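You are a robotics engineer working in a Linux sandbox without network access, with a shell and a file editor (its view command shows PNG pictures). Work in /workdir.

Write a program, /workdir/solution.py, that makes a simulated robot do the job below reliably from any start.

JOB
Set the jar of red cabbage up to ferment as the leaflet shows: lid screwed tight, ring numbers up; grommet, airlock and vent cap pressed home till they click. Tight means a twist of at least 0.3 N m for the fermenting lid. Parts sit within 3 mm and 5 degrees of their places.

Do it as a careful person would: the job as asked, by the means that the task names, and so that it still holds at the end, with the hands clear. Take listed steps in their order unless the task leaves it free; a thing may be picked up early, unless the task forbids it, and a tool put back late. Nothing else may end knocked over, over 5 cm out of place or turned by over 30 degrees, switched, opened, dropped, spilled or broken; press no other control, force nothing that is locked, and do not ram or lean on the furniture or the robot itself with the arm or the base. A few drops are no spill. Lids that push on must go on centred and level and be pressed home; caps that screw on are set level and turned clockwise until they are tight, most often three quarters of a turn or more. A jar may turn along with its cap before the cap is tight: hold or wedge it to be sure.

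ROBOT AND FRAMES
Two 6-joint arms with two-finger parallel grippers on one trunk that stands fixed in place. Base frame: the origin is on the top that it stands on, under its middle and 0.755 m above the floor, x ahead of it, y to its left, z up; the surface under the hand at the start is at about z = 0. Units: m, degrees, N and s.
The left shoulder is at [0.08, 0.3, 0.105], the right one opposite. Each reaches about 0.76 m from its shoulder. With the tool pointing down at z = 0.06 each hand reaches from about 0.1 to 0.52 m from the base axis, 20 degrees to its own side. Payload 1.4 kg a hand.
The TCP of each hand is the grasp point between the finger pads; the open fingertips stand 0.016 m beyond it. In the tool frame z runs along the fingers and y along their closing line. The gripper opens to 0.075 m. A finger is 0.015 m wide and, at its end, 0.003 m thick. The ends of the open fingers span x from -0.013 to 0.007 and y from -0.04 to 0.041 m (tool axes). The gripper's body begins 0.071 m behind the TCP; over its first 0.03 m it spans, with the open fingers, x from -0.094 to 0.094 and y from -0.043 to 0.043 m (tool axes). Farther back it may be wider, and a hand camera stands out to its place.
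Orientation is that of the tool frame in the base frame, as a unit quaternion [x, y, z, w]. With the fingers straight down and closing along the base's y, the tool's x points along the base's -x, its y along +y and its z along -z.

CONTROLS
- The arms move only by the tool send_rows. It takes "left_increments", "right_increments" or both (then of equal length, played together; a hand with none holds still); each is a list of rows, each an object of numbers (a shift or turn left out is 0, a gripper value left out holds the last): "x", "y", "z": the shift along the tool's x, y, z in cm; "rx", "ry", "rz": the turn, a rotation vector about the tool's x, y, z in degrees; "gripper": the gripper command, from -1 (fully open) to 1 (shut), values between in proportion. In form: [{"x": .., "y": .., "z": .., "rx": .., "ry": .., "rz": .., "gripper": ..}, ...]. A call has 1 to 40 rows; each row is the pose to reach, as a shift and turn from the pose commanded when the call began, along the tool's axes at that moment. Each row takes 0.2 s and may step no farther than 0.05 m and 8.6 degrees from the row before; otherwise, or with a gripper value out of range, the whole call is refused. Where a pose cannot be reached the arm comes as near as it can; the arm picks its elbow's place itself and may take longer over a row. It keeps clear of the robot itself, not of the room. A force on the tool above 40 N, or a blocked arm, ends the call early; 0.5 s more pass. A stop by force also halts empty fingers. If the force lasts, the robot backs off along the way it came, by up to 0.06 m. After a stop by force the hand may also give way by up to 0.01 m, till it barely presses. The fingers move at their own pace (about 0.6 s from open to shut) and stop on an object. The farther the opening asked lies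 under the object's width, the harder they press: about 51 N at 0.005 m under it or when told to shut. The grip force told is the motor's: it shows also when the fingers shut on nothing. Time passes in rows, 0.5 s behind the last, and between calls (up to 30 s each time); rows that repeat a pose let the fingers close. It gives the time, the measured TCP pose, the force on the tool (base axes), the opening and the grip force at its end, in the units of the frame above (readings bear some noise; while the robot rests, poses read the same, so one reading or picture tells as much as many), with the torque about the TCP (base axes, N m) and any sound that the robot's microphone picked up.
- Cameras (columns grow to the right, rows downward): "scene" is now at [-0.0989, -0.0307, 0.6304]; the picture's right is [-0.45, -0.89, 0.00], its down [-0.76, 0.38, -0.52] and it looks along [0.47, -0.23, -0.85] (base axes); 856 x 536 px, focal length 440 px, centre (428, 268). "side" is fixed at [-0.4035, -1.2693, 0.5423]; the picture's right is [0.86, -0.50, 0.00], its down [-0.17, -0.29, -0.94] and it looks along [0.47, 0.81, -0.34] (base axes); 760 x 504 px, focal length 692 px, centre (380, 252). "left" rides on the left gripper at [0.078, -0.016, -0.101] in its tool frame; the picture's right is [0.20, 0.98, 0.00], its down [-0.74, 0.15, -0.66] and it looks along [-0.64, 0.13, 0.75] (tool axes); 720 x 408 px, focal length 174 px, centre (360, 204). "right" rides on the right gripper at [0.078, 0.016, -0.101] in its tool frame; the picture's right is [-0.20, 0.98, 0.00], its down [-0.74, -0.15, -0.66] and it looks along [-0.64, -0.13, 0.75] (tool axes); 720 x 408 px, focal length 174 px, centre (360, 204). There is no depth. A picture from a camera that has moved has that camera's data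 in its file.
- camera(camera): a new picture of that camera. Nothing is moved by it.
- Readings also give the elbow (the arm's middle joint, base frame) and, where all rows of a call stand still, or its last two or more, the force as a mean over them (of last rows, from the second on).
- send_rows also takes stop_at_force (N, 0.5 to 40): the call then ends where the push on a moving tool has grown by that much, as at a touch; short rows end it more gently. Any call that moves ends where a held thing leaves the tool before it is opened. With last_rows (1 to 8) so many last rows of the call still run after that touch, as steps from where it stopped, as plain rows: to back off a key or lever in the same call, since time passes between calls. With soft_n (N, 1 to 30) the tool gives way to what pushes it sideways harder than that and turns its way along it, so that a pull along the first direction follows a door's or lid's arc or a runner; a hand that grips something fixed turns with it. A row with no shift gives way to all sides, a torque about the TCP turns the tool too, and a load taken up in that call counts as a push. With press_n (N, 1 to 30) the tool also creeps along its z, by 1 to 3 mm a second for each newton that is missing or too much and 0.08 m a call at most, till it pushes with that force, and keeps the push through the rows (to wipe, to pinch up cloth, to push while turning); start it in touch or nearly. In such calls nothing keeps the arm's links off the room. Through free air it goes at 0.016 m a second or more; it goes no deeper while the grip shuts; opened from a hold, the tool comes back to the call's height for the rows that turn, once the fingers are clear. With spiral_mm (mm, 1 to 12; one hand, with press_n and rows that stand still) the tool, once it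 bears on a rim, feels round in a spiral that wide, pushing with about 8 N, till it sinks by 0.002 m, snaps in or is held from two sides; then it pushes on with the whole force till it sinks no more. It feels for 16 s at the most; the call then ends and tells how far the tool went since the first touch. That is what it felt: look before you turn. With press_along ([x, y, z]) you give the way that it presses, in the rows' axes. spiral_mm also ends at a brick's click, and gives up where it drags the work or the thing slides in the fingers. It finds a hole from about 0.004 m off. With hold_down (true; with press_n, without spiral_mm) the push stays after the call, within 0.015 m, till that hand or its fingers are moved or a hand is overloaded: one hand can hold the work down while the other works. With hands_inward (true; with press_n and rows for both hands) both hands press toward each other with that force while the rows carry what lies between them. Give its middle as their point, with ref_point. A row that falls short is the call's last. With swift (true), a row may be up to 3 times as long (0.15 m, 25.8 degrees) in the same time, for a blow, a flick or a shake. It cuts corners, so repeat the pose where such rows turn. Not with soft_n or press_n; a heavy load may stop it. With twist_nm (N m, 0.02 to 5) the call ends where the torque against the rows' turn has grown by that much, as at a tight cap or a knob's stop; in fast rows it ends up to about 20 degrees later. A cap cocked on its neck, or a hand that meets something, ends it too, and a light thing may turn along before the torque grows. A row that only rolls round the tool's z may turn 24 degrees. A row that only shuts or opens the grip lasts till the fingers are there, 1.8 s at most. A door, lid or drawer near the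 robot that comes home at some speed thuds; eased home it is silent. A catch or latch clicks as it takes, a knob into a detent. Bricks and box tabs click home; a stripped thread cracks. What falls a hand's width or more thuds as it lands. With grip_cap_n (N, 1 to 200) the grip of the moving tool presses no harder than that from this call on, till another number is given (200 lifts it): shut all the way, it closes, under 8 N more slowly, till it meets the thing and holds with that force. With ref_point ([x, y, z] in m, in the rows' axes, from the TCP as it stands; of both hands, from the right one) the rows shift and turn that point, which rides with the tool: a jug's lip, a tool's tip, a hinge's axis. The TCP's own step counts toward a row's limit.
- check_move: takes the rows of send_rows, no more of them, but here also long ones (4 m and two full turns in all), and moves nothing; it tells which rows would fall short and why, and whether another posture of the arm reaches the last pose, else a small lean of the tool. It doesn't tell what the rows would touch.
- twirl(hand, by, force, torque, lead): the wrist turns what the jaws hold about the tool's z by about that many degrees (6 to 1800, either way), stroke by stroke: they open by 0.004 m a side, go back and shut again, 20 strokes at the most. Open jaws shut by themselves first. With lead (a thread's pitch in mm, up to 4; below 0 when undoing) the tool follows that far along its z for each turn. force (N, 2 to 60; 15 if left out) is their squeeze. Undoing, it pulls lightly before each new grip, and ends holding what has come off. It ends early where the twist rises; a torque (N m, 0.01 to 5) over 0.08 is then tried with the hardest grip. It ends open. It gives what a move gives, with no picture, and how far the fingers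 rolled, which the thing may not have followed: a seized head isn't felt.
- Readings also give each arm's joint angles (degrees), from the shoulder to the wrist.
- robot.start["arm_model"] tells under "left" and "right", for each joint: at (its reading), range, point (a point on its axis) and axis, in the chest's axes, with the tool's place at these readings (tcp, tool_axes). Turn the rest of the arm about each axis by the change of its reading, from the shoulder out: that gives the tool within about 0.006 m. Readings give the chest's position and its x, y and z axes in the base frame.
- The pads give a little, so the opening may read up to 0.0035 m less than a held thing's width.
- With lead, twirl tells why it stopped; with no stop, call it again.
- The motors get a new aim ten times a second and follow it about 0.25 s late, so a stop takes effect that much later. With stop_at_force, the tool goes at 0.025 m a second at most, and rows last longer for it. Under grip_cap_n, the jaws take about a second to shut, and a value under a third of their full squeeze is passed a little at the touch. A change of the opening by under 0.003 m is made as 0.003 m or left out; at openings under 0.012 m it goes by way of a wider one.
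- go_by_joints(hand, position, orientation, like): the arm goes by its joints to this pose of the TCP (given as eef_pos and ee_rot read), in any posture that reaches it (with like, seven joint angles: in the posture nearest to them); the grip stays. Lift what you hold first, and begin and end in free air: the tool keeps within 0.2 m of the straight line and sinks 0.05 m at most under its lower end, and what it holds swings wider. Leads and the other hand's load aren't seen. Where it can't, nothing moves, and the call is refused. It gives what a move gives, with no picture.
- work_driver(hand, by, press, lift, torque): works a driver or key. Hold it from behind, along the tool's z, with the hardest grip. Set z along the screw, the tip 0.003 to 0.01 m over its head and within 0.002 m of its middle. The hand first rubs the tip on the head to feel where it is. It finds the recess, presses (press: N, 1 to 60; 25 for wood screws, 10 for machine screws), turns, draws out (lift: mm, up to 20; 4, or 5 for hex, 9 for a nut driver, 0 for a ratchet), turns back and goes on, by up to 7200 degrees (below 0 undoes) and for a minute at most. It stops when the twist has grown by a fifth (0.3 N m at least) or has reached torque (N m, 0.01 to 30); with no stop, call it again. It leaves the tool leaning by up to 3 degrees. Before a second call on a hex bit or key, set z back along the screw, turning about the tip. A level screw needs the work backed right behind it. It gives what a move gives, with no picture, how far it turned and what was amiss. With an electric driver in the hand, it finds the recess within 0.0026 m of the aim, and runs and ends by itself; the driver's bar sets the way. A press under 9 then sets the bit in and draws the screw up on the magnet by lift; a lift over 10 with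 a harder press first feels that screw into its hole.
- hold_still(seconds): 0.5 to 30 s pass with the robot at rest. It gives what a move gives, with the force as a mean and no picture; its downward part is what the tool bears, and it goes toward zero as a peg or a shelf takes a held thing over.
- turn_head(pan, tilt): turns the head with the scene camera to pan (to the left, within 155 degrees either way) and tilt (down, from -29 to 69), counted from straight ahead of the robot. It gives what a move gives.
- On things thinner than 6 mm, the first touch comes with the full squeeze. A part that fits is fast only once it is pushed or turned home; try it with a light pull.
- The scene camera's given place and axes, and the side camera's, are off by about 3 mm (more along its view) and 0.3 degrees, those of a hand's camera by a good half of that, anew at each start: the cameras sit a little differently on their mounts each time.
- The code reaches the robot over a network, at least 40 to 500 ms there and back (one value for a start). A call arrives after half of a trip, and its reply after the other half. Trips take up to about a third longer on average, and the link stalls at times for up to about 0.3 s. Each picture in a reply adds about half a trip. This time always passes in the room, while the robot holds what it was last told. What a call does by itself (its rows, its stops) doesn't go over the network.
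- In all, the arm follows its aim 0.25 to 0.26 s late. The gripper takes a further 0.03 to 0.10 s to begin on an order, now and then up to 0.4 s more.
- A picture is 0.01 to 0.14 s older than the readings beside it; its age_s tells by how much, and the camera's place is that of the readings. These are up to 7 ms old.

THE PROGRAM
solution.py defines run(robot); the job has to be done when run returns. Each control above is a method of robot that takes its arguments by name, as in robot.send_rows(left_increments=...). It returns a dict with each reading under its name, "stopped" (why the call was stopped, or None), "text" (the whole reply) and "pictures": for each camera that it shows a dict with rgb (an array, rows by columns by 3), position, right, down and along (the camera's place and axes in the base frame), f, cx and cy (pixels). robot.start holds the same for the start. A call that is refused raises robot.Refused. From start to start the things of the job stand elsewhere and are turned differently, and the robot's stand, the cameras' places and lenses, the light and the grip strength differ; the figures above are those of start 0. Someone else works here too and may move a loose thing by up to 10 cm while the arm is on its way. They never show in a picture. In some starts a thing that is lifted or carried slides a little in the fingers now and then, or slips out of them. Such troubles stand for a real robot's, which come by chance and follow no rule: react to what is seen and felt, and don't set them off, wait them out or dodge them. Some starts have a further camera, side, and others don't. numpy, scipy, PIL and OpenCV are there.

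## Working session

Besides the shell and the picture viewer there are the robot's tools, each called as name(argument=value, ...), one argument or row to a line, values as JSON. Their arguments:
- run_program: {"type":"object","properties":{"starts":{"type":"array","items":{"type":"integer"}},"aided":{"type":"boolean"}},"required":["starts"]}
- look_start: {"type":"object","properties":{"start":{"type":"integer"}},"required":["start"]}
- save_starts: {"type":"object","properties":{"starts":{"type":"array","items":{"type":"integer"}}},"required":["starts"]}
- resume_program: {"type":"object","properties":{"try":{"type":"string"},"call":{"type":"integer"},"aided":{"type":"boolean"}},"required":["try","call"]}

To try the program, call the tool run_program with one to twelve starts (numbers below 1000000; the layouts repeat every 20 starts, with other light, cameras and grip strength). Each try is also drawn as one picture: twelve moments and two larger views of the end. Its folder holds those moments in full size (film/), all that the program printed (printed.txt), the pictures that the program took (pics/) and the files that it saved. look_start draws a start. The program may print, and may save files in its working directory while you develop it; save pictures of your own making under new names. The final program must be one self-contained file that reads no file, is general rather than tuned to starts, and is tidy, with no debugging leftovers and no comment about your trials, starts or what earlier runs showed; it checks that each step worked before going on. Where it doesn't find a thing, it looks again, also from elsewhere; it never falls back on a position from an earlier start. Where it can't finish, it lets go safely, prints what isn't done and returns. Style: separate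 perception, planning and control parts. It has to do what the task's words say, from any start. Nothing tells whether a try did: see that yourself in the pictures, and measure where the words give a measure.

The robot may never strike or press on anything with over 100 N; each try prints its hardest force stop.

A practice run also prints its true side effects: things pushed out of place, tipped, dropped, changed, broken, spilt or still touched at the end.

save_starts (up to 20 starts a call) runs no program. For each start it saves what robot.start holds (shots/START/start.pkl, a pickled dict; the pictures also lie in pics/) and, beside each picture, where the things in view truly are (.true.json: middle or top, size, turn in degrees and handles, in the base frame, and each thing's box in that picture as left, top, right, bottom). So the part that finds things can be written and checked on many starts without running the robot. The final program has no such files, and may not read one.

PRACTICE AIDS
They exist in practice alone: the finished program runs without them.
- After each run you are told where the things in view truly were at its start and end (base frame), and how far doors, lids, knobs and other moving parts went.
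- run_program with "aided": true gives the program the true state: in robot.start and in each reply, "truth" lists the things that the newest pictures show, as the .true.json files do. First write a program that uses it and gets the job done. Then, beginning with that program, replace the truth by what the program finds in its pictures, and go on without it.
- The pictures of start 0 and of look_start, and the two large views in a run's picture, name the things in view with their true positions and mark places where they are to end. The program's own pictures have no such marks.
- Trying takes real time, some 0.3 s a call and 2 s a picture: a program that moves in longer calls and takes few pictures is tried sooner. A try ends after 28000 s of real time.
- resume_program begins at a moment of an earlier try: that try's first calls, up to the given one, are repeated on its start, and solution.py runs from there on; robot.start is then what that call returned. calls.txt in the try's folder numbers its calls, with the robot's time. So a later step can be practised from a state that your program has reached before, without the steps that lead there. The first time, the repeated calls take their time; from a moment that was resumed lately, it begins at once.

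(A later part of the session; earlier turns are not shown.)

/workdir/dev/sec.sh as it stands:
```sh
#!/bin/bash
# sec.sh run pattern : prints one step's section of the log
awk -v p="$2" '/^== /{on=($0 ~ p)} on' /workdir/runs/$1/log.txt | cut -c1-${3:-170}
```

run_program(
  starts=[41,45,46,48,51,52],
  aided=true,
)

```text
start 41: the program ran to its end; ended at 727 s after 477 calls; force stops 0; side effects: none; picture: runs/025_start41/film.png
truly, at the start (base frame, m): press plate middle [0.199, 0.048, 0.033], turned -81.0 degrees; stoneware weight middle [0.404, 0.101, 0.028], turned 124.0 degrees; day counter ring middle [0.297, -0.27, 0.017], turned 18.0 degrees; airlock float middle [0.201, -0.288, 0.026], turned 96.0 degrees; fermenting lid middle [0.232, 0.204, 0.037], turned 37.0 degrees; grommet middle [0.286, -0.198, 0.021], turned -130.0 degrees; airlock middle [0.4, -0.219, 0.028], turned -162.0 degrees; vent cap middle [0.214, -0.349, 0.018], turned 71.0 degrees; jar of red cabbage middle [0.3, -0.07, 0.075], turned -90.0 degrees; fermenting board middle [0.3, -0.07, 0.019], turned -90.0 degrees; candlestick middle [0.693, 0.319, 0.07], turned -79.0 degrees; dinner candle middle [0.693, 0.32, 0.238], turned 105.0 degrees; candlestick middle [0.678, 0.48, 0.07], turned -92.0 degrees; dinner candle middle [0.678, 0.482, 0.238], turned 93.0 degrees; leaflet middle [0.665, 0.0, 0.133], turned -90.0 degrees; serving turntable middle [0.644, -0.636, 0.022], turned to -0.0 degrees (shut 0.0, open 360.0)
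truly, at the end (base frame, m): press plate middle [0.301, -0.069, 0.113], turned -111.0 degrees; stoneware weight middle [0.301, -0.07, 0.111], turned 92.0 degrees; day counter ring middle [0.301, -0.069, 0.165], turned 53.0 degrees; airlock float middle [0.3, -0.067, 0.212], turned 118.0 degrees; fermenting lid middle [0.3, -0.07, 0.146], turned -113.0 degrees; grommet middle [0.3, -0.07, 0.171], turned -97.0 degrees; airlock middle [0.3, -0.07, 0.203], turned -149.0 degrees; vent cap middle [0.3, -0.07, 0.239], turned -174.0 degrees; jar of red cabbage middle [0.3, -0.07, 0.075], turned -93.0 degrees; fermenting board middle [0.3, -0.07, 0.019], turned -90.0 degrees; dinner candle middle [0.678, 0.482, 0.238], turned 93.0 degrees
truly, parts that move: serving turntable turns from 0 (shut) to 360 (open) degrees: -0 at the start, -0 to -0 on the way, -0 at the end

start 45: the program ran to its end; ended at 753 s after 510 calls; force stops 0; side effects: none; picture: runs/025_start45/film.png
truly, at the start (base frame, m): press plate middle [0.196, 0.001, 0.033], turned -179.0 degrees; stoneware weight middle [0.386, 0.029, 0.028], turned -73.0 degrees; day counter ring middle [0.394, -0.088, 0.017], turned 97.0 degrees; airlock float middle [0.436, -0.2, 0.014], turned 12.0 degrees; fermenting lid middle [0.255, 0.192, 0.037], turned -103.0 degrees; grommet middle [0.161, -0.135, 0.009], turned -174.0 degrees; airlock middle [0.327, -0.25, 0.028], turned 39.0 degrees; vent cap middle [0.266, -0.298, 0.018], turned 178.0 degrees; jar of red cabbage middle [0.3, -0.07, 0.075], turned -90.0 degrees; fermenting board middle [0.3, -0.07, 0.019], turned -90.0 degrees; candlestick middle [0.675, 0.345, 0.07], turned -96.0 degrees; dinner candle middle [0.675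, 0.346, 0.238], turned 88.0 degrees; candlestick middle [0.691, 0.472, 0.07], turned -82.0 degrees; dinner candle middle [0.69, 0.474, 0.238], turned 102.0 degrees; leaflet middle [0.665, 0.0, 0.133], turned -90.0 degrees; serving turntable middle [0.653, -0.59, 0.022], turned to -0.0 degrees (shut 0.0, open 360.0)
truly, at the end (base frame, m): press plate middle [0.299, -0.069, 0.113], turned 174.0 degrees; stoneware weight middle [0.3, -0.069, 0.111], turned -92.0 degrees; day counter ring middle [0.3, -0.069, 0.165], turned 43.0 degrees; airlock float middle [0.3, -0.069, 0.212], turned 58.0 degrees; fermenting lid middle [0.3, -0.07, 0.146], turned 113.0 degrees; grommet middle [0.3, -0.07, 0.171], turned -134.0 degrees; airlock middle [0.3, -0.07, 0.203], turned -66.0 degrees; vent cap middle [0.301, -0.07, 0.24], turned -97.0 degrees; jar of red cabbage middle [0.3, -0.07, 0.075], turned -92.0 degrees; fermenting board middle [0.3, -0.07, 0.019], turned -90.0 degrees; dinner candle middle [0.675, 0.346, 0.238], turned 88.0 degrees; dinner candle middle [0.69, 0.474, 0.238], turned 102.0 degrees
truly, parts that move: serving turntable turns from 0 (shut) to 360 (open) degrees: -0 at the start, -0 to -0 on the way, -0 at the end

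start 46: the program ran to its end; ended at 1452 s after 798 calls; force stops 0; side effects: none; picture: runs/025_start46/film.png
truly, at the start (base frame, m): press plate middle [0.133, 0.166, 0.033], turned 6.0 degrees; stoneware weight middle [0.39, 0.106, 0.023], turned 62.0 degrees; day counter ring middle [0.159, -0.265, 0.017], turned -23.0 degrees; airlock float middle [0.225, -0.231, 0.026], turned 130.0 degrees; fermenting lid middle [0.263, 0.305, 0.034], turned 54.0 degrees; grommet middle [0.384, -0.107, 0.011], turned 106.0 degrees; airlock middle [0.253, -0.124, 0.028], turned 120.0 degrees; vent cap middle [0.323, -0.283, 0.018], turned -134.0 degrees; candlestick middle [0.617, 0.379, 0.07], turned -106.0 degrees; dinner candle middle [0.617, 0.38, 0.238], turned 78.0 degrees; jar of red cabbage middle [0.25, -0.02, 0.075], turned -90.0 degrees; leaflet middle [0.615, 0.05, 0.133], turned -90.0 degrees; fermenting board middle [0.25, -0.02, 0.019], turned -90.0 degrees; dinner candle middle [0.629, 0.52, 0.238], turned 81.0 degrees; candlestick middle [0.629, 0.519, 0.07], turned -103.0 degrees; serving turntable middle [0.585, -0.609, 0.022], turned to -0.0 degrees (shut 0.0, open 360.0)
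truly, at the end (base frame, m): press plate middle [0.25, -0.019, 0.113], turned -46.0 degrees; stoneware weight middle [0.25, -0.019, 0.111], turned 9.0 degrees; day counter ring middle [0.25, -0.02, 0.165], turned -38.0 degrees; airlock float middle [0.225, -0.231, 0.026], turned 130.0 degrees; fermenting lid middle [0.25, -0.02, 0.146], turned -178.0 degrees; grommet middle [0.252, -0.02, 0.177], turned 116.0 degrees; airlock middle [0.255, -0.122, 0.028], turned 42.0 degrees; vent cap middle [0.323, -0.283, 0.018], turned -134.0 degrees; dinner candle middle [0.617, 0.38, 0.238], turned 78.0 degrees; dinner candle middle [0.629, 0.52, 0.238], turned 81.0 degrees; candlestick middle [0.617, 0.379, 0.07], turned -106.0 degrees; jar of red cabbage middle [0.25, -0.02, 0.075], turned -93.0 degrees; candlestick middle [0.629, 0.519, 0.07], turned -103.0 degrees; serving turntable middle [0.585, -0.609, 0.022], turned to -0.0 degrees (shut 0.0, open 360.0); fermenting board middle [0.25, -0.02, 0.019], turned -90.0 degrees
truly, parts that move: serving turntable turns from 0 (shut) to 360 (open) degrees: -0 at the start, -0 to -0 on the way, -0 at the end
Not done: grommet, airlock, airlock float, vent cap (the grommet is nowhere to be seen)

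start 48: the program ran to its end; ended at 740 s after 520 calls; force stops 0; side effects: none; picture: runs/025_start48/film.png
truly, at the start (base frame, m): press plate middle [0.172, 0.162, 0.031], turned -137.0 degrees; stoneware weight middle [0.436, 0.004, 0.024], turned 69.0 degrees; day counter ring middle [0.304, -0.181, 0.017], turned 87.0 degrees; airlock float middle [0.236, -0.297, 0.026], turned -118.0 degrees; fermenting lid middle [0.295, 0.222, 0.037], turned -167.0 degrees; grommet middle [0.38, -0.135, 0.021], turned -121.0 degrees; airlock middle [0.254, 0.03, 0.028], turned 161.0 degrees; vent cap middle [0.381, -0.368, 0.018], turned 59.0 degrees; jar of red cabbage middle [0.3, -0.07, 0.075], turned -90.0 degrees; fermenting board middle [0.3, -0.07, 0.019], turned -90.0 degrees; candlestick middle [0.691, 0.287, 0.07], turned -75.0 degrees; dinner candle middle [0.69, 0.288, 0.238], turned 110.0 degrees; candlestick middle [0.663, 0.463, 0.07], turned -95.0 degrees; dinner candle middle [0.663, 0.464, 0.238], turned 90.0 degrees; leaflet middle [0.665, 0.0, 0.133], turned -90.0 degrees; serving turntable middle [0.662, -0.591, 0.022], turned to -0.0 degrees (shut 0.0, open 360.0)
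truly, at the end (base frame, m): press plate middle [0.3, -0.07, 0.113], turned -82.0 degrees; stoneware weight middle [0.299, -0.07, 0.111], turned 27.0 degrees; day counter ring middle [0.3, -0.07, 0.165], turned 118.0 degrees; airlock float middle [0.3, -0.069, 0.212], turned -17.0 degrees; fermenting lid middle [0.3, -0.07, 0.146], turned 26.0 degrees; grommet middle [0.3, -0.07, 0.171], turned 170.0 degrees; airlock middle [0.3, -0.07, 0.203], turned -89.0 degrees; vent cap middle [0.3, -0.07, 0.239], turned 115.0 degrees; jar of red cabbage middle [0.3, -0.07, 0.075], turned -93.0 degrees; fermenting board middle [0.3, -0.07, 0.019], turned -90.0 degrees; dinner candle middle [0.663, 0.464, 0.238], turned 90.0 degrees; candlestick middle [0.663, 0.463, 0.07], turned -95.0 degrees
truly, parts that move: serving turntable turns from 0 (shut) to 360 (open) degrees: -0 at the start, -0 to -0 on the way, -0 at the end

start 51: the program ran to its end; ended at 888 s after 537 calls; force stops 0; side effects: none; picture: runs/025_start51/film.png
truly, at the start (base frame, m): press plate middle [0.15, 0.141, 0.033], turned -177.0 degrees; stoneware weight middle [0.385, 0.067, 0.024], turned 161.0 degrees; day counter ring middle [0.376, -0.2, 0.015], turned 75.0 degrees; airlock float middle [0.148, -0.365, 0.026], turned -86.0 degrees; fermenting lid middle [0.25, 0.175, 0.037], turned -90.0 degrees; grommet middle [0.306, -0.242, 0.021], turned -66.0 degrees; airlock middle [0.329, -0.474, 0.016], turned 117.0 degrees; vent cap middle [0.387, -0.324, 0.012], turned -20.0 degrees; candlestick middle [0.596, 0.314, 0.07], turned -115.0 degrees; dinner candle middle [0.597, 0.315, 0.238], turned 70.0 degrees; jar of red cabbage middle [0.25, -0.07, 0.075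], turned -90.0 degrees; fermenting board middle [0.25, -0.07, 0.019], turned -90.0 degrees; candlestick middle [0.647, 0.462, 0.07], turned -95.0 degrees; dinner candle middle [0.647, 0.464, 0.238], turned 89.0 degrees; leaflet middle [0.615, 0.0, 0.133], turned -90.0 degrees; serving turntable middle [0.602, -0.625, 0.022], turned to -0.0 degrees (shut 0.0, open 360.0)
truly, at the end (base frame, m): press plate middle [0.25, -0.071, 0.113], turned 146.0 degrees; day counter ring middle [0.25, -0.07, 0.164], turned 100.0 degrees; airlock float middle [0.249, -0.068, 0.212], turned 46.0 degrees; fermenting lid middle [0.25, -0.07, 0.146], turned 127.0 degrees; grommet middle [0.25, -0.07, 0.171], turned -58.0 degrees; airlock middle [0.25, -0.07, 0.203], turned -105.0 degrees; vent cap middle [0.25, -0.07, 0.239], turned 34.0 degrees; dinner candle middle [0.597, 0.315, 0.238], turned 70.0 degrees; jar of red cabbage middle [0.25, -0.07, 0.075], turned -93.0 degrees; fermenting board middle [0.25, -0.07, 0.019], turned -90.0 degrees; candlestick middle [0.596, 0.314, 0.07], turned -115.0 degrees; dinner candle middle [0.647, 0.464, 0.238], turned 89.0 degrees; candlestick middle [0.647, 0.462, 0.07], turned -95.0 degrees; serving turntable middle [0.602, -0.625, 0.022], turned to -0.0 degrees (shut 0.0, open 360.0)
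truly, parts that move: serving turntable turns from 0 (shut) to 360 (open) degrees: -0 at the start, -0 to -0 on the way, -0 at the end

start 52: the program ran to its end; ended at 677 s after 450 calls; force stops 0; side effects: none; picture: runs/025_start52/film.png
truly, at the start (base frame, m): press plate middle [0.197, 0.197, 0.033], turned 156.0 degrees; stoneware weight middle [0.418, 0.204, 0.028], turned 61.0 degrees; day counter ring middle [0.213, -0.152, 0.017], turned -95.0 degrees; airlock float middle [0.155, -0.031, 0.01], turned -73.0 degrees; fermenting lid middle [0.253, 0.336, 0.037], turned 95.0 degrees; grommet middle [0.164, 0.077, 0.009], turned 10.0 degrees; airlock middle [0.394, -0.089, 0.028], turned -17.0 degrees; vent cap middle [0.37, -0.172, 0.018], turned 103.0 degrees; jar of red cabbage middle [0.3, 0.13, 0.075], turned -90.0 degrees; fermenting board middle [0.3, 0.13, 0.019], turned -90.0 degrees; serving turntable middle [0.632, -0.371, 0.022], turned to -0.0 degrees (shut 0.0, open 360.0); salt shaker middle [0.593, -0.474, 0.06], turned -98.0 degrees; leaflet middle [0.665, 0.2, 0.133], turned -90.0 degrees; pepper shaker middle [0.644, -0.48, 0.06], turned -98.0 degrees; candlestick middle [0.648, 0.489, 0.07], turned -83.0 degrees; dinner candle middle [0.648, 0.49, 0.238], turned 102.0 degrees
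truly, at the end (base frame, m): press plate middle [0.3, 0.13, 0.113], turned 161.0 degrees; stoneware weight middle [0.3, 0.13, 0.111], turned 49.0 degrees; day counter ring middle [0.299, 0.13, 0.165], turned -59.0 degrees; airlock float middle [0.298, 0.131, 0.212], turned 124.0 degrees; fermenting lid middle [0.3, 0.13, 0.146], turned -25.0 degrees; grommet middle [0.3, 0.13, 0.171], turned -8.0 degrees; airlock middle [0.3, 0.13, 0.203], turned -115.0 degrees; vent cap middle [0.3, 0.13, 0.239], turned 133.0 degrees; jar of red cabbage middle [0.3, 0.13, 0.075], turned -93.0 degrees; fermenting board middle [0.3, 0.13, 0.019], turned -90.0 degrees; salt shaker middle [0.593, -0.474, 0.06], turned -98.0 degrees; dinner candle middle [0.648, 0.49, 0.238], turned 102.0 degrees; serving turntable middle [0.632, -0.371, 0.022], turned to -0.0 degrees (shut 0.0, open 360.0); pepper shaker middle [0.644, -0.48, 0.06], turned -98.0 degrees; candlestick middle [0.648, 0.489, 0.07], turned -83.0 degrees
truly, parts that move: serving turntable turns from 0 (shut) to 360 (open) degrees: -0 at the start, -0 to -0 on the way, -0 at the end
```

```bash
cd /workdir && for s in 41 45 46 48 51 52; do echo "--- $s"; grep -E "^==|TROUBLE|FINAL|STOPPED|LOST|Trace|ended|key" runs/025_start$s/log.txt | cut -c1-150; done
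```

```text
--- 41
== press plate t=34 resume at 18 cpu 8
  ended [-0.46 -0.7   0.61] tilt 0.1 fast True
== stoneware weight t=89 resume at 59 cpu 13
  ended [ 0.04 -0.25 -0.4 ] tilt 0.2 fast True
== fermenting lid t=146 resume at 106 cpu 18
TROUBLE the fingers did not close on the fermenting lid true [  1.   0. 149.] tilt 0
  ended [-1.02  0.81 -0.02] tilt 0.7 fast True
== day counter ring t=332 resume at 231 cpu 29
  ended [1.04 0.59 0.57] tilt 1.0 fast True
== grommet t=382 resume at 265 cpu 33
  key heard snap
  ended [-0.47 -0.35 -0.2 ] tilt 1.5 fast True
== airlock t=467 resume at 322 cpu 40
  key heard snap
  ended [-0.67  0.38  0.22] tilt 1.3 fast True
== airlock float t=552 resume at 374 cpu 47
== vent cap t=621 resume at 419 cpu 61
  key heard snap
  ended [-0.74 -0.23  0.76] tilt 1.0 fast True
== end t=726 cpu 69 calls 477
  FINAL press plate true [  1.   1. 113.] tilt 0
  FINAL stoneware weight true [  1.   0. 111.] tilt 0
  FINAL fermenting lid true [  0.   0. 146.] tilt 0
  FINAL day counter ring true [  1.   1. 165.] tilt 0
  FINAL grommet true [  0.   0. 171.] tilt 0
  FINAL airlock true [  0.   0. 203.] tilt 0
  FINAL airlock float true [  0.   3. 212.] tilt 2
  FINAL vent cap true [  0.   0. 239.] tilt 0
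--- 45
== press plate t=33 resume at 18 cpu 8
  ended [-0.59 -0.07  0.53] tilt 0.4 fast True
== stoneware weight t=93 resume at 64 cpu 14
  ended [ 0.72  0.21 -0.05] tilt 0.5 fast True
== fermenting lid t=165 resume at 133 cpu 21
  ended [-1.52  0.9  -0.22] tilt 0.5 fast True
== day counter ring t=300 resume at 224 cpu 28
  ended [ 0.19 -0.22  0.96] tilt 0.4 fast True
== grommet t=407 resume at 287 cpu 45
  key heard snap
  ended [-0.03 -0.09 -0.46] tilt 0.7 fast True
== airlock t=514 resume at 353 cpu 55
  key heard snap
  ended [ 0.74  1.79 -0.08] tilt 2.3 fast True
== airlock float t=576 resume at 393 cpu 61
== vent cap t=645 resume at 445 cpu 70
  key heard snap
  ended [-0.02 -0.54  1.16] tilt 1.5 fast True
== end t=753 cpu 78 calls 510
  FINAL press plate true [ -1.   1. 113.] tilt 0
  FINAL stoneware weight true [  0.   1. 111.] tilt 0
  FINAL fermenting lid true [  0.   0. 146.] tilt 0
  FINAL day counter ring true [  0.   1. 165.] tilt 0
  FINAL grommet true [  0.   0. 171.] tilt 0
  FINAL airlock true [  0.   0. 203.] tilt 0
  FINAL airlock float true [  0.   1. 212.] tilt 0
  FINAL vent cap true [  1.   0. 240.] tilt 0
--- 46
== press plate t=35 resume at 18 cpu 7
  ended [-0.27 -0.25  0.69] tilt 0.2 fast True
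== stoneware weight t=90 resume at 55 cpu 11
  ended [-0.55  0.77 -0.23] tilt 0.2 fast True
== fermenting lid t=160 resume at 101 cpu 18
  ended [ 1.06  0.94 -0.1 ] tilt 0.4 fast True
== day counter ring t=305 resume at 193 cpu 25
  ended [-0.5  -0.11  1.11] tilt 0.4 fast True
== grommet t=385 resume at 235 cpu 35
STOPPED stopped in row 6 (right hand): the held thing left the tool; the commanded pose is now the measured one
  key stopped in row 6 (right hand) the held thing left the tool; the commanded pose is now the measured one
TROUBLE stopped in row 6 (right hand): the held thing left the tool; the commanded pose is now the measured one true [  2.   0. 177.] tilt 52
  LOST grommet
TROUBLE the grommet is nowhere to be seen true [  2.   0. 177.] tilt 48
TROUBLE the grommet is nowhere to be seen true [  2.   0. 177.] tilt 48
TROUBLE the grommet is nowhere to be seen true [  2.   0. 177.] tilt 48
TROUBLE the grommet is nowhere to be seen true [  2.   0. 177.] tilt 48
TROUBLE the grommet is nowhere to be seen true [  2.   0. 177.] tilt 48
TROUBLE the grommet is nowhere to be seen true [  2.   0. 177.] tilt 48
== end t=1449 cpu 115 calls 798
  FINAL press plate true [  0.   1. 113.] tilt 0
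  FINAL stoneware weight true [  0.   1. 111.] tilt 0
  FINAL fermenting lid true [  0.   0. 146.] tilt 0
  FINAL day counter ring true [  0.   0. 165.] tilt 0
  FINAL grommet true [  2.   0. 177.] tilt 48
  FINAL airlock true [   5. -102.   28.] tilt 90
  FINAL airlock float true [ -25. -211.   26.] tilt 0
  FINAL vent cap true [  73. -263.   18.] tilt 0
--- 48
== press plate t=34 resume at 18 cpu 6
  ended [-0.73  0.46  2.68] tilt 1.6 fast True
== stoneware weight t=100 resume at 69 cpu 13
  ended [-0.51  1.85 -0.28] tilt 0.4 fast True
TROUBLE the stoneware weight is not in its place true [ -1.   2. 111.] tilt 0
  ended [-0.65 -1.12 -0.12] tilt 0.6 fast True
== fermenting lid t=237 resume at 190 cpu 27
  ended [-0.33  0.01  0.3 ] tilt 0.2 fast True
== day counter ring t=377 resume at 286 cpu 35
  ended [-0.35 -0.49  1.27] tilt 0.3 fast True
== grommet t=426 resume at 320 cpu 39
  key heard snap
  ended [ 0.3   0.1  -0.33] tilt 1.7 fast True
== airlock t=516 resume at 379 cpu 46
  key heard snap
  ended [ 0.49 -1.09  0.4 ] tilt 1.0 fast True
== airlock float t=589 resume at 423 cpu 53
== vent cap t=646 resume at 462 cpu 60
  key heard snap
  ended [-0.05 -0.3   0.4 ] tilt 0.7 fast True
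== end t=740 cpu 67 calls 520
  FINAL press plate true [  0.   0. 113.] tilt 0
  FINAL stoneware weight true [ -1.   0. 111.] tilt 0
  FINAL fermenting lid true [  0.   0. 146.] tilt 0
  FINAL day counter ring true [  0.   0. 165.] tilt 0
  FINAL grommet true [  0.   0. 171.] tilt 0
  FINAL airlock true [  0.   0. 203.] tilt 0
  FINAL airlock float true [  0.   1. 212.] tilt 0
  FINAL vent cap true [  0.   0. 239.] tilt 0
--- 51
== press plate t=36 resume at 18 cpu 6
  ended [-0.56 -0.15  1.81] tilt 1.3 fast True
== stoneware weight t=105 resume at 68 cpu 12
STOPPED stopped in row 10 (left hand): the held thing left the tool; the commanded pose is now the measured one
  key heard thud
  key stopped in row 10 (left hand) the held thing left the tool; the commanded pose is now the measured one
TROUBLE stopped in row 10 (left hand): the held thing left the tool; the commanded pose is now the measured one true [135. 102.  24.] tilt 16
  LOST stoneware weight
  ended [ 0.48  0.02 -0.04] tilt 1.0 fast True
== fermenting lid t=225 resume at 143 cpu 18
  ended [-1.07  1.14 -0.15] tilt 0.6 fast True
== day counter ring t=374 resume at 238 cpu 26
  ended [ 0.01 -0.38  1.13] tilt 0.5 fast True
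== grommet t=429 resume at 274 cpu 30
  key heard snap
  ended [-0.08  0.63 -0.43] tilt 1.6 fast True
== airlock t=524 resume at 328 cpu 37
  key heard snap
  ended [-0.3  -0.12  0.43] tilt 0.3 fast True
== airlock float t=598 resume at 373 cpu 42
== vent cap t=785 resume at 480 cpu 60
  key heard snap
  ended [-0.47 -0.27  0.5 ] tilt 1.5 fast True
== end t=887 cpu 67 calls 537
  FINAL press plate true [  0.  -1. 113.] tilt 0
  FINAL stoneware weight true [  1.  -1. 111.] tilt 0 (old)
  FINAL fermenting lid true [  0.   0. 146.] tilt 0
  FINAL day counter ring true [  0.   0. 164.] tilt 0
  FINAL grommet true [  0.   0. 171.] tilt 0
  FINAL airlock true [  0.   0. 203.] tilt 0
  FINAL airlock float true [ -1.   2. 212.] tilt 0
  FINAL vent cap true [  0.   0. 239.] tilt 0
--- 52
== press plate t=34 resume at 18 cpu 6
  ended [0.46 0.81 2.9 ] tilt 0.6 fast True
== stoneware weight t=98 resume at 71 cpu 12
  ended [-0.18 -0.63 -0.11] tilt 0.5 fast True
== fermenting lid t=148 resume at 107 cpu 17
  ended [-0.88 -0.05 -0.08] tilt 0.3 fast True
== day counter ring t=285 resume at 197 cpu 24
  ended [-0.44  0.03  0.82] tilt 0.2 fast True
== grommet t=339 resume at 235 cpu 28
  key heard snap
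  ended [ 0.49  0.08 -0.55] tilt 1.4 fast True
== airlock t=427 resume at 289 cpu 35
  key heard snap
  ended [ 0.2  -0.18  0.32] tilt 1.3 fast True
== airlock float t=500 resume at 333 cpu 43
== vent cap t=579 resume at 392 cpu 53
  key heard snap
  ended [-0.69 -0.79  0.92] tilt 1.2 fast True
== end t=677 cpu 61 calls 450
  FINAL press plate true [  0.   0. 113.] tilt 0
  FINAL stoneware weight true [  0.   0. 111.] tilt 0
  FINAL fermenting lid true [  0.   0. 146.] tilt 0
  FINAL day counter ring true [ -1.   0. 165.] tilt 0
  FINAL grommet true [  0.   0. 171.] tilt 0
  FINAL airlock true [  0.   0. 203.] tilt 0
  FINAL airlock float true [ -2.   1. 212.] tilt 0
  FINAL vent cap true [  0.   0. 239.] tilt 0
```

```bash
cd /workdir && dev/sec.sh 025_start46 grommet | head -70; dev/sec.sh 025_start51 weight | head -60
```

```text
== grommet t=385 resume at 235 cpu 35
grasp plan_transfer right lean 95 cost 6.5
  look c241 pics [83, 69] grommet q0.83 (m0.82 s0.84 sh2.0) at [133.6 -86.5  10.9] tilt 87.8 | true [134. -87.  11.] tilt 90
  look c243 pics [84, 83] grommet q0.80 (m0.86 s0.76 sh2.0) at [133.5 -86.3  10.7] tilt 89.5 | true [134. -87.  11.] tilt 90
  at grasp [ 0.55  0.28 -1.47 -0.11 -0.16 -0.21]
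  look c245 pics [85, 83, 84] grommet q0.77 (m0.80 s0.75 sh3.0) at [133.9 -86.2  10.2] tilt 88.4 | true [134. -87.  11.] tilt 90
  at grasp [-0.43  0.4  -0.54 -0.23  0.77 -0.85]
  closed 17.2 force 8.2
  watcher left
    merits [1.02 0.96 1.09]
  measure c252 pics [86, 87] grommet q0.42 (m0.28 s0.52 sh1.5) at [ -3.2  -3.6 203.2] tilt 5.1 | true [ -2.  -4. 203.] tilt 3 moved [-0.9  -0.02 -0.96 -4.19  3.57]
       lid s0.62 sh1.1 ring s0.76 sh1.5 cam [ 2.3  2.3 -0.4]
  offset [-2.57 -4.1  73.39] entry 49.0 tilt 5.1
STOPPED stopped in row 6 (right hand): the held thing left the tool; the commanded pose is now the measured one
  key stopped in row 6 (right hand) the held thing left the tool; the commanded pose is now the measured one
TROUBLE stopped in row 6 (right hand): the held thing left the tool; the commanded pose is now the measured one true [  2.   0. 177.] tilt 52
  LOST grommet
spot grommet None
  pic 101 left fit 0.00
  pic 107 right fit 0.00
spot grommet grommet q0.43 (m0.06 s0.67 sh2.0) at [ -62.9 -202.4   20.5] tilt 82.0 | true [  2.   0. 177.] tilt 48
grasp plan_transfer right lean 95 cost 9.5
  look c302 pics [110] grommet q0.23 (m0.08 s0.33 sh1.0) at [ -62.6 -207.2   20.9] tilt 92.4 | true [  2.   0. 177.] tilt 48
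spot grommet grommet q0.33 (m0.18 s0.42 sh1.5) at [-119.4 -238.4   24.3] tilt 93.8 | true [  2.   0. 177.] tilt 48
spot grommet None
  pic 125 left fit 0.00
  pic 131 right fit 0.00
spot grommet grommet q0.40 (m0.06 s0.63 sh2.0) at [ -61.7 -206.6   21.9] tilt 91.7 | true [  2.   0. 177.] tilt 48
spot grommet grommet q0.31 (m0.07 s0.47 sh1.8) at [  49.9 -131.5   24.7] tilt 89.8 | true [  2.   0. 177.] tilt 48
spot grommet grommet q0.39 (m0.13 s0.56 sh1.0) at [ -59.  -203.9   20.7] tilt 91.3 | true [  2.   0. 177.] tilt 48
  pic 150 left fit 0.00
  pic 156 right fit 0.00
spot grommet grommet q0.41 (m0.04 s0.65 sh2.0) at [ -63.1 -202.1   21.8] tilt 84.9 | true [  2.   0. 177.] tilt 48
grasp plan_shifting left lean 120 cost 5.0
  look c398 pics [159] grommet q0.17 (m0.06 s0.25 sh1.0) at [ -64.3 -207.8   22.6] tilt 79.4 | true [  2.   0. 177.] tilt 48
spot grommet None
spot grommet None
  pic 174 left fit 0.00
  pic 180 right fit 0.00
spot grommet grommet q0.38 (m0.17 s0.52 sh2.3) at [ -55.8 -205.    20.7] tilt 88.3 | true [  2.   0. 177.] tilt 48
TROUBLE the grommet is nowhere to be seen true [  2.   0. 177.] tilt 48
spot grommet grommet q0.34 (m0.18 s0.45 sh3.0) at [-215.3   -8.     9.2] tilt 89.0 | true [  2.   0. 177.] tilt 48
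  pic 196 left fit 0.00
  pic 202 right fit 0.00
spot grommet grommet q0.37 (m0.18 s0.49 sh3.0) at [-214.8   -7.3   10.2] tilt 88.6 | true [  2.   0. 177.] tilt 48
TROUBLE the grommet is nowhere to be seen true [  2.   0. 177.] tilt 48
spot grommet grommet q0.44 (m0.32 s0.52 sh1.3) at [ -50.4 -209.5   24.5] tilt 82.8 | true [  2.   0. 177.] tilt 48
  pic 218 left fit 0.00
  pic 224 right fit 0.00
spot grommet grommet q0.34 (m0.15 s0.46 sh3.0) at [-214.6   -7.3   10.5] tilt 89.0 | true [  2.   0. 177.] tilt 48
TROUBLE the grommet is nowhere to be seen true [  2.   0. 177.] tilt 48
spot grommet None
  pic 240 left fit 0.00
  pic 246 right fit 0.00
spot grommet grommet q0.37 (m0.18 s0.50 sh2.4) at [ -55.2 -203.9   24.2] tilt 85.1 | true [  2.   0. 177.] tilt 48
TROUBLE the grommet is nowhere to be seen true [  2.   0. 177.] tilt 48
spot grommet None
  pic 262 left fit 0.00
  pic 268 right fit 0.00
spot grommet grommet q0.39 (m0.03 s0.63 sh2.6) at [ -61.6 -202.9   17.7] tilt 91.2 | true [  2.   0. 177.] tilt 48
TROUBLE the grommet is nowhere to be seen true [  2.   0. 177.] tilt 48
spot grommet None
  pic 284 left fit 0.00
  pic 290 right fit 0.00
spot grommet grommet q0.41 (m0.09 s0.62 sh2.6) at [ -60.8 -206.5   20.5] tilt 91.4 | true [  2.   0. 177.] tilt 48
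spot grommet None
spot grommet grommet q0.43 (m0.22 s0.57 sh1.2) at [ -52.  -207.5   21.9] tilt 92.6 | true [  2.   0. 177.] tilt 48
  pic 309 left fit 0.00
  pic 315 right fit 0.00
spot grommet grommet q0.41 (m0.05 s0.65 sh2.6) at [ -62.1 -202.5   18.6] tilt 84.0 | true [  2.   0. 177.] tilt 48
== stoneware weight t=105 resume at 68 cpu 12
grasp plan_transfer left lean 22 cost 2.8
  look c74 pics [31, 11, 1] weight q0.67 (m0.66 s0.68 sh3.0) at [135.4 137.7  22.7] tilt 15.4 | true [135. 137.  24.] tilt 16
  look c76 pics [32, 31] weight q0.88 (m0.77 s0.96 sh2.0) at [135.6 137.   23. ] tilt 15.2 | true [135. 137.  24.] tilt 16
  at grasp [ 0.14 -1.51 -2.23  0.08 -0.08  0.34]
  look c78 pics [33, 31, 32] weight q0.86 (m0.69 s0.97 sh2.9) at [135.7 137.   23. ] tilt 15.0 | true [135. 137.  24.] tilt 16
  at grasp [ 0.3  -0.58 -0.68 -1.49 -0.03  0.39]
  closed 24.1 force 54.3
STOPPED stopped in row 10 (left hand): the held thing left the tool; the commanded pose is now the measured one
  key heard thud
  key stopped in row 10 (left hand) the held thing left the tool; the commanded pose is now the measured one
  SOUND ['heard: thud']
TROUBLE stopped in row 10 (left hand): the held thing left the tool; the commanded pose is now the measured one true [135. 102.  24.] tilt 16
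  LOST stoneware weight
spot stoneware weight weight q0.87 (m0.74 s0.96 sh4.0) at [135.9 101.4  23. ] tilt 14.5 | true [135. 102.  24.] tilt 16
grasp plan_transfer right lean 30 cost 3.6
  look c108 pics [43, 42, 40] weight q0.87 (m0.76 s0.94 sh3.0) at [135.6 102.8  22.7] tilt 14.7 | true [135. 102.  24.] tilt 16
  look c110 pics [44, 43] weight q0.84 (m0.71 s0.92 sh2.0) at [135.2 103.5  22.3] tilt 15.1 | true [135. 102.  24.] tilt 16
  at grasp [ 1.53  0.9   0.68 -0.31  0.64 -0.17]
  look c112 pics [45, 43, 44] weight q0.78 (m0.62 s0.89 sh2.9) at [135.5 103.7  21.9] tilt 15.6 | true [135. 102.  24.] tilt 16
  at grasp [ 0.91  0.29  0.3  -0.29 -0.13 -0.14]
  closed 24.5 force 53.9
  watcher left
    merits [1.4  1.33 1.41]
  measure c120 pics [46, 47] weight q0.71 (m0.57 s0.80 sh1.7) at [ -0.4  -2.3 177.6] tilt 2.2 | true [ -1.  -2. 177.] tilt 2 moved [-1.99 -1.78  1.06 -0.38  0.64]
       jar s0.83 sh1.6 plate s0.61 sh1.8[ -0.6  -0.1 113.7] cam [ 0.5  0.6 -1.3]
  offset [-2.12 -1.66 69.36] entry 42.0 tilt 2.2
    merits [1.26 1.28 1.27]
  measure c123 pics [48, 49] weight q0.71 (m0.65 s0.75 sh1.6) at [  1.   -3.5 154.3] tilt 9.3 | true [  1.  -3. 154.] tilt 9 moved [-0.36 -0.2   0.11 -0.56  0.02]
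       jar s0.77 sh1.2 plate s0.43 sh1.5[ -1.1  -0.2 114.7] cam [ 0.8  0.7 -1.1]
  offset [-0.8  -1.46 45.28] entry 42.0 tilt 9.3
  poised [0.89 0.1  0.09 0.37 0.15]
  lowered [ 0.71 -0.71 -0.  ] [-3.6  -0.14 28.95] [0.7, -0.2, 0.0]
    merits [1.35 1.37 1.34]
  measure c130 pics [50, 51] weight q0.59 (m0.36 s0.74 sh1.6) at [ -3.   -3.  137.6] tilt 2.0 | true [ -3.  -3. 138.] tilt 1 moved [-0.73 -1.57  0.5  -0.22  0.96]
       jar s0.80 sh1.6 cam [-0.   0.4 -0.1]
  offset [-3.8  -0.73 28.38] entry 42.0 tilt 2.0
    merits [1.4  1.41 1.43]
  measure c133 pics [52, 53] weight q0.61 (m0.38 s0.76 sh1.5) at [ -1.8  -0.2 115.2] tilt 0.4 | true [ -2.   0. 115.] tilt 2 moved [ 0.73 -0.38 -0.49 -0.54 -0.33]
       jar s0.81 sh1.5 cam [ 0.8  1.2 -0.7]
  offset [-1.74 -0.16  7.26] entry 42.0 tilt 0.4
  poised [0.34 0.22 0.1  0.19 0.3 ]
    merits [1.42 1.42 1.42]
  measure c140 pics [54, 55] weight q0.62 (m0.41 s0.76 sh1.6) at [  0.5  -0.2 111.8] tilt 0.1 | true [  0.   0. 112.] tilt 1 moved [ 0.21 -0.76  0.27 -0.37  0.13]
       jar s0.81 sh1.5 cam [ 0.6  1.3 -0.8]
  offset [ 0.5  -0.18  3.91] entry 42.0 tilt 0.1
    merits [1.53 1.52 1.53]
  inspect c145 pics [56, 57] weight q0.74 (m0.57 s0.85 sh1.8) at [  0.5   0.  111.1] tilt 1.0 | true [  0.   0. 111.] tilt 0
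       jar s0.80 sh1.9 cam [-0.   0.5 -0.4]
  ended [ 0.48  0.02 -0.04] tilt 1.0 fast True
```

View /workdir/runs/025_start46/ov5.jpg

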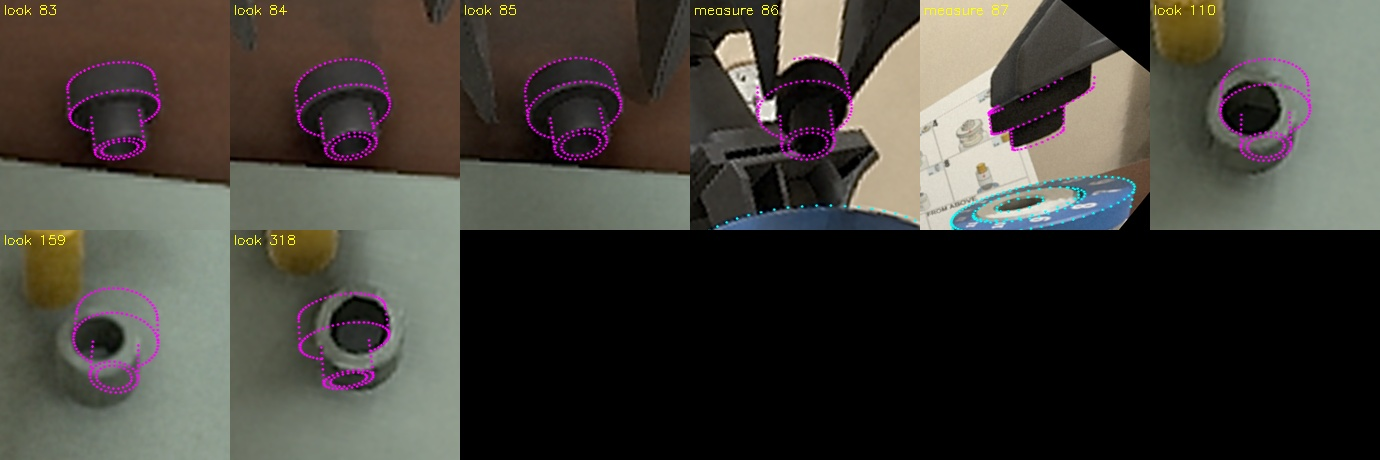

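```bash
cd /workdir && for s in 41 45 52; do dev/sec.sh 025_start$s grommet 150 | grep -v -E "merits|lid s|look c|at grasp"; done; grep -n "" runs/025_start46/calls.txt | sed -n 246,258p | cut -c1-200
```

```text
== grommet t=382 resume at 265 cpu 33
grasp plan_transfer right lean 25 cost 3.6
  closed 17.4 force 7.4
  watcher left
  measure c282 pics [88, 89] grommet q0.43 (m0.20 s0.58 sh1.3) at [  2.2   0.2 206. ] tilt 1.7 | true [  2.   1. 206.] tilt 0 moved [ 0.33 -0.92  0.31
  offset [ 2.3  -0.07 76.19] entry 49.0 tilt 1.7
  measure c285 pics [90, 91] grommet q0.56 (m0.37 s0.68 sh1.5) at [ -1.1   0.9 181.7] tilt 10.4 | true [ -1.   2. 182.] tilt 11 moved [ 0.08 -0.79 -0.
  offset [-1.95  2.14 52.  ] entry 49.0 tilt 10.4
  poised [-0.7  -0.29  0.17 -0.32  0.35]
  lowered [ 0.71 -0.71  0.  ] [-1.02  0.07 41.77] [2.2, 2.0, 4.3]
  measure c292 pics [92, 93] grommet q0.76 (m0.59 s0.90 sh0.9) at [ -0.2  -0.4 171.2] tilt 1.8 | true [  0.   0. 172.] tilt 2 moved [-0.24 -1.55 -0.19
  offset [-0.44 -0.19 41.39] entry 49.0 tilt 1.8
  pushed 3 [ 0.27  0.05 40.9 ] [-2.5, -1.4, 0.5] open 22.6 true [  0.   0. 172.] tilt 0
  pushed 5 [ 0.01  0.37 40.81] [0.8, -0.5, 5.9] open 22.6 true [  0.   0. 172.] tilt 0
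  measure c297 pics [94, 95] grommet q0.71 (m0.56 s0.87 sh0.9) at [  0.1   0.1 170.9] tilt 0.6 | true [  0.   0. 172.] tilt 0 moved [ 0.11 -1.07  0.2 
  offset [ 0.04  0.11 41.14] entry 49.0 tilt 0.6
pressing right lean 34 cost 0.9
  watcher left
  inspect c307 pics [96, 97] grommet q0.64 (m0.56 s0.69 sh1.4) at [ -0.2   0.  171.9] tilt 1.3 | true [  0.   0. 172.] tilt 0
  poised [-0.17  0.41  0.38 -0.09  0.  ]
  pushed 7 [-1.01 -1.37 40.77] [-1.0, -1.8, 5.5] open 12.5 true [  0.   1. 172.] tilt 0
  pushed 10 [-1.   -1.88 40.38] [0.0, 0.7, 10.8] open 12.5 true [  0.   1. 172.] tilt 0
  pushed 13 [-2.13 -2.06 39.49] [-0.4, -0.2, 14.1] open 12.5 true [  0.   1. 172.] tilt 0
  pushed 16 [-2.53 -3.16 38.1 ] [-1.8, 0.7, 15.4] open 12.5 true [  0.   1. 172.] tilt 0
  pushed 19 [-2.86 -2.75 34.61] [0.5, 0.5, 18.3] open 12.5 true [  0.   1. 172.] tilt 1
  key heard snap
  pushed 22 [-3.57 -4.11 31.39] [-0.1, -0.2, 22.5] open 12.5 true [  0.   0. 171.] tilt 0
  pushed 4 [-1.42 -0.58 39.77] [-2.2, -1.1, 7.6] open 12.5 true [  0.   0. 171.] tilt 0
  inspect c324 pics [98, 99] grommet q0.69 (m0.66 s0.71 sh1.5) at [ -0.5  -0.4 170.6] tilt 1.5 | true [  0.   0. 171.] tilt 0
  ended [-0.47 -0.35 -0.2 ] tilt 1.5 fast True
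== grommet t=407 resume at 287 cpu 45
grasp plan_transfer right lean 25 cost 4.8
  closed 16.5 force 8.1
  watcher left
  measure c306 pics [100, 101] grommet q0.45 (m0.30 s0.54 sh1.4) at [ -2.6  -3.  208.8] tilt 10.6 | true [ -3.  -1. 209.] tilt 6 moved [-3.56  0.24  1
  offset [-2.99 -4.49 79.15] entry 49.0 tilt 10.6
  watcher left
  measure c311 pics [102, 103] grommet q0.41 (m0.29 s0.50 sh1.5) at [ -1.8   2.5 203.8] tilt 10.3 | true [ -1.   2. 204.] tilt 6 moved [ 0.81  0.27 -0
  offset [-2.21  3.93 74.12] entry 49.0 tilt 10.3
  watcher left
  measure c316 pics [104, 105] grommet q0.46 (m0.36 s0.53 sh1.5) at [  0.7   0.3 204.5] tilt 4.4 | true [  2.  -1. 205.] tilt 4 moved [ 0.01  0.95 -0.
  offset [ 0.81 -0.39 74.71] entry 49.0 tilt 4.4
  measure c319 pics [106, 107] grommet q0.57 (m0.44 s0.66 sh1.6) at [  1.5  -2.3 182.5] tilt 11.5 | true [  1.  -2. 183.] tilt 10 moved [-0.57  0.25 -
  offset [ 2.42 -3.75 52.84] entry 49.0 tilt 11.5
  poised [-0.27 -0.13 -0.41  0.31 -0.31]
  lowered [-0.7   0.71 -0.  ] [ 0.35 -0.59 41.66] [0.5, 1.2, 5.7]
  measure c325 pics [108, 109] grommet q0.61 (m0.40 s0.75 sh1.0) at [ -0.3  -0.  171.3] tilt 1.8 | true [  0.   1. 172.] tilt 3 moved [-0.04  0.31  0.
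  offset [-0.01 -0.07 41.51] entry 49.0 tilt 1.8
  pushed 3 [-0.32  0.23 41.45] [-0.6, -0.1, 2.8] open 22.1 true [  0.   1. 172.] tilt 3
  pushed 5 [ 0.1  -0.17 41.07] [1.5, 0.3, 7.6] open 22.1 true [  0.   1. 172.] tilt 3
  measure c330 pics [110, 111] grommet q0.62 (m0.39 s0.77 sh1.1) at [ -0.1   0.1 171.1] tilt 0.9 | true [  0.   1. 172.] tilt 3 moved [ 0.11  0.22  0.
  offset [-0.2   0.04 41.3 ] entry 49.0 tilt 0.9
pressing right lean 34 cost 0.9
  watcher left
  inspect c340 pics [112, 113] grommet q0.75 (m0.57 s0.87 sh1.4) at [ -0.    0.1 171.5] tilt 0.6 | true [  0.   1. 172.] tilt 0
  poised [0.33 0.38 0.19 0.16 0.1 ]
  pushed 7 [-1.23 -0.55 41.53] [-0.4, -1.3, 5.8] open 13.2 true [  0.   1. 172.] tilt 0
  pushed 10 [-1.22 -0.42 41.03] [0.0, 0.2, 8.7] open 13.2 true [  0.   1. 172.] tilt 0
  pushed 13 [-1.56 -1.7  40.47] [-0.3, -0.9, 11.5] open 13.2 true [  0.   1. 172.] tilt 0
  pushed 16 [-2.38 -2.58 39.75] [0.2, 0.2, 16.2] open 13.2 true [  0.   1. 172.] tilt 0
  pushed 19 [-3.08 -2.75 36.55] [0.6, 0.8, 19.4] open 13.2 true [  0.   1. 172.] tilt 0
  key heard snap
  pushed 22 [-3.29 -3.11 32.56] [0.3, -1.6, 19.6] open 13.2 true [  0.   0. 171.] tilt 0
  pushed 4 [ 0.01 -0.51 40.64] [-1.3, -0.6, 7.6] open 13.2 true [  0.   0. 171.] tilt 0
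  inspect c355 pics [114, 115] grommet q0.80 (m0.66 s0.89 sh1.4) at [ -0.   -0.1 170.3] tilt 0.7 | true [  0.   0. 171.] tilt 0
  ended [-0.03 -0.09 -0.46] tilt 0.7 fast True
== grommet t=339 resume at 235 cpu 28
grasp plan_transfer left lean 18 cost 4.8
  closed 17.2 force 8.5
  watcher right
  measure c253 pics [81, 82] grommet q0.45 (m0.38 s0.49 sh1.2) at [  2.1  -0.9 205.9] tilt 3.2 | true [  1.  -1. 205.] tilt 1 moved [ 0.52  0.05  0.59
  offset [ 2.02 -1.36 76.1 ] entry 49.0 tilt 3.2
  measure c256 pics [83, 84] grommet q0.55 (m0.40 s0.65 sh1.6) at [  0.7  -0.4 180.3] tilt 9.0 | true [  0.   0. 181.] tilt 8 moved [-0.36  1.09 -1.93
  offset [-0.29 -1.37 50.59] entry 49.0 tilt 9.0
  poised [ 0.13  0.4   0.07 -0.44 -0.31]
  lowered [0.57 0.82 0.  ] [-0.17 -0.7  41.04] [2.7, -0.5, 2.8]
  measure c262 pics [85, 86] grommet q0.63 (m0.37 s0.82 sh1.0) at [  0.    0.5 170.8] tilt 1.7 | true [  0.   0. 172.] tilt 1 moved [-0.43  1.46  0.33
  offset [-0.18  0.66 41.05] entry 49.0 tilt 1.7
  pushed 3 [ 0.53  0.59 40.92] [-0.7, 0.5, 0.4] open 22.9 true [  0.   0. 172.] tilt 1
  pushed 5 [ 0.27  0.4  40.51] [1.0, -0.4, 5.8] open 22.9 true [  0.   0. 172.] tilt 1
  measure c267 pics [87, 88] grommet q0.65 (m0.38 s0.85 sh1.0) at [  0.3   0.3 171.1] tilt 1.6 | true [  0.   0. 172.] tilt 1 moved [0.23 0.92 0.68 0.
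  offset [ 0.37  0.49 41.26] entry 49.0 tilt 1.6
pressing left lean 34 cost 0.9
  watcher right
  inspect c277 pics [89, 90] grommet q0.78 (m0.70 s0.84 sh1.5) at [  0.3  -0.2 171.4] tilt 1.4 | true [  0.   0. 172.] tilt 0
  poised [-0.04 -0.44  0.39 -0.07 -0.04]
  pushed 7 [-0.32 -0.27 40.91] [-2.2, 1.1, 3.2] open 12.9 true [  0.   0. 172.] tilt 0
  pushed 10 [-0.3   0.32 40.43] [1.6, -0.7, 11.5] open 12.9 true [  0.   0. 172.] tilt 0
  pushed 13 [-0.81  0.97 39.63] [0.4, -1.0, 12.9] open 12.9 true [  0.   0. 172.] tilt 0
  pushed 16 [-1.88  1.24 38.52] [0.1, -0.2, 15.2] open 12.9 true [  0.   0. 172.] tilt 0
  pushed 19 [-1.79  1.16 35.52] [0.4, 0.6, 17.3] open 12.9 true [  0.   0. 172.] tilt 0
  key heard snap
  pushed 22 [-3.22  1.71 32.12] [0.6, -0.6, 21.1] open 12.9 true [  0.   0. 171.] tilt 0
  pushed 4 [ 0.11 -0.94 39.74] [-0.8, 1.5, 8.8] open 12.9 true [  0.   0. 171.] tilt 0
  inspect c291 pics [91, 92] grommet q0.79 (m0.73 s0.83 sh1.5) at [  0.5   0.1 170.3] tilt 1.4 | true [  0.   0. 171.] tilt 0
  ended [ 0.49  0.08 -0.55] tilt 1.4 fast True
246:246 400.9 s send_rows
247:247 403.3 s send_rows
248:248 405.6 s send_rows
249:249 412.6 s send_rows
250:250 416.8 s send_rows
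251:251 417.0 s camera
252:252 417.2 s camera
253:253 419.6 s send_rows
254:254 420.9 s send_rows
255:255 421.8 s go_by_joints
256:256 427.6 s send_rows
257:257 431.1 s send_rows
258:258 434.7 s send_rows
```

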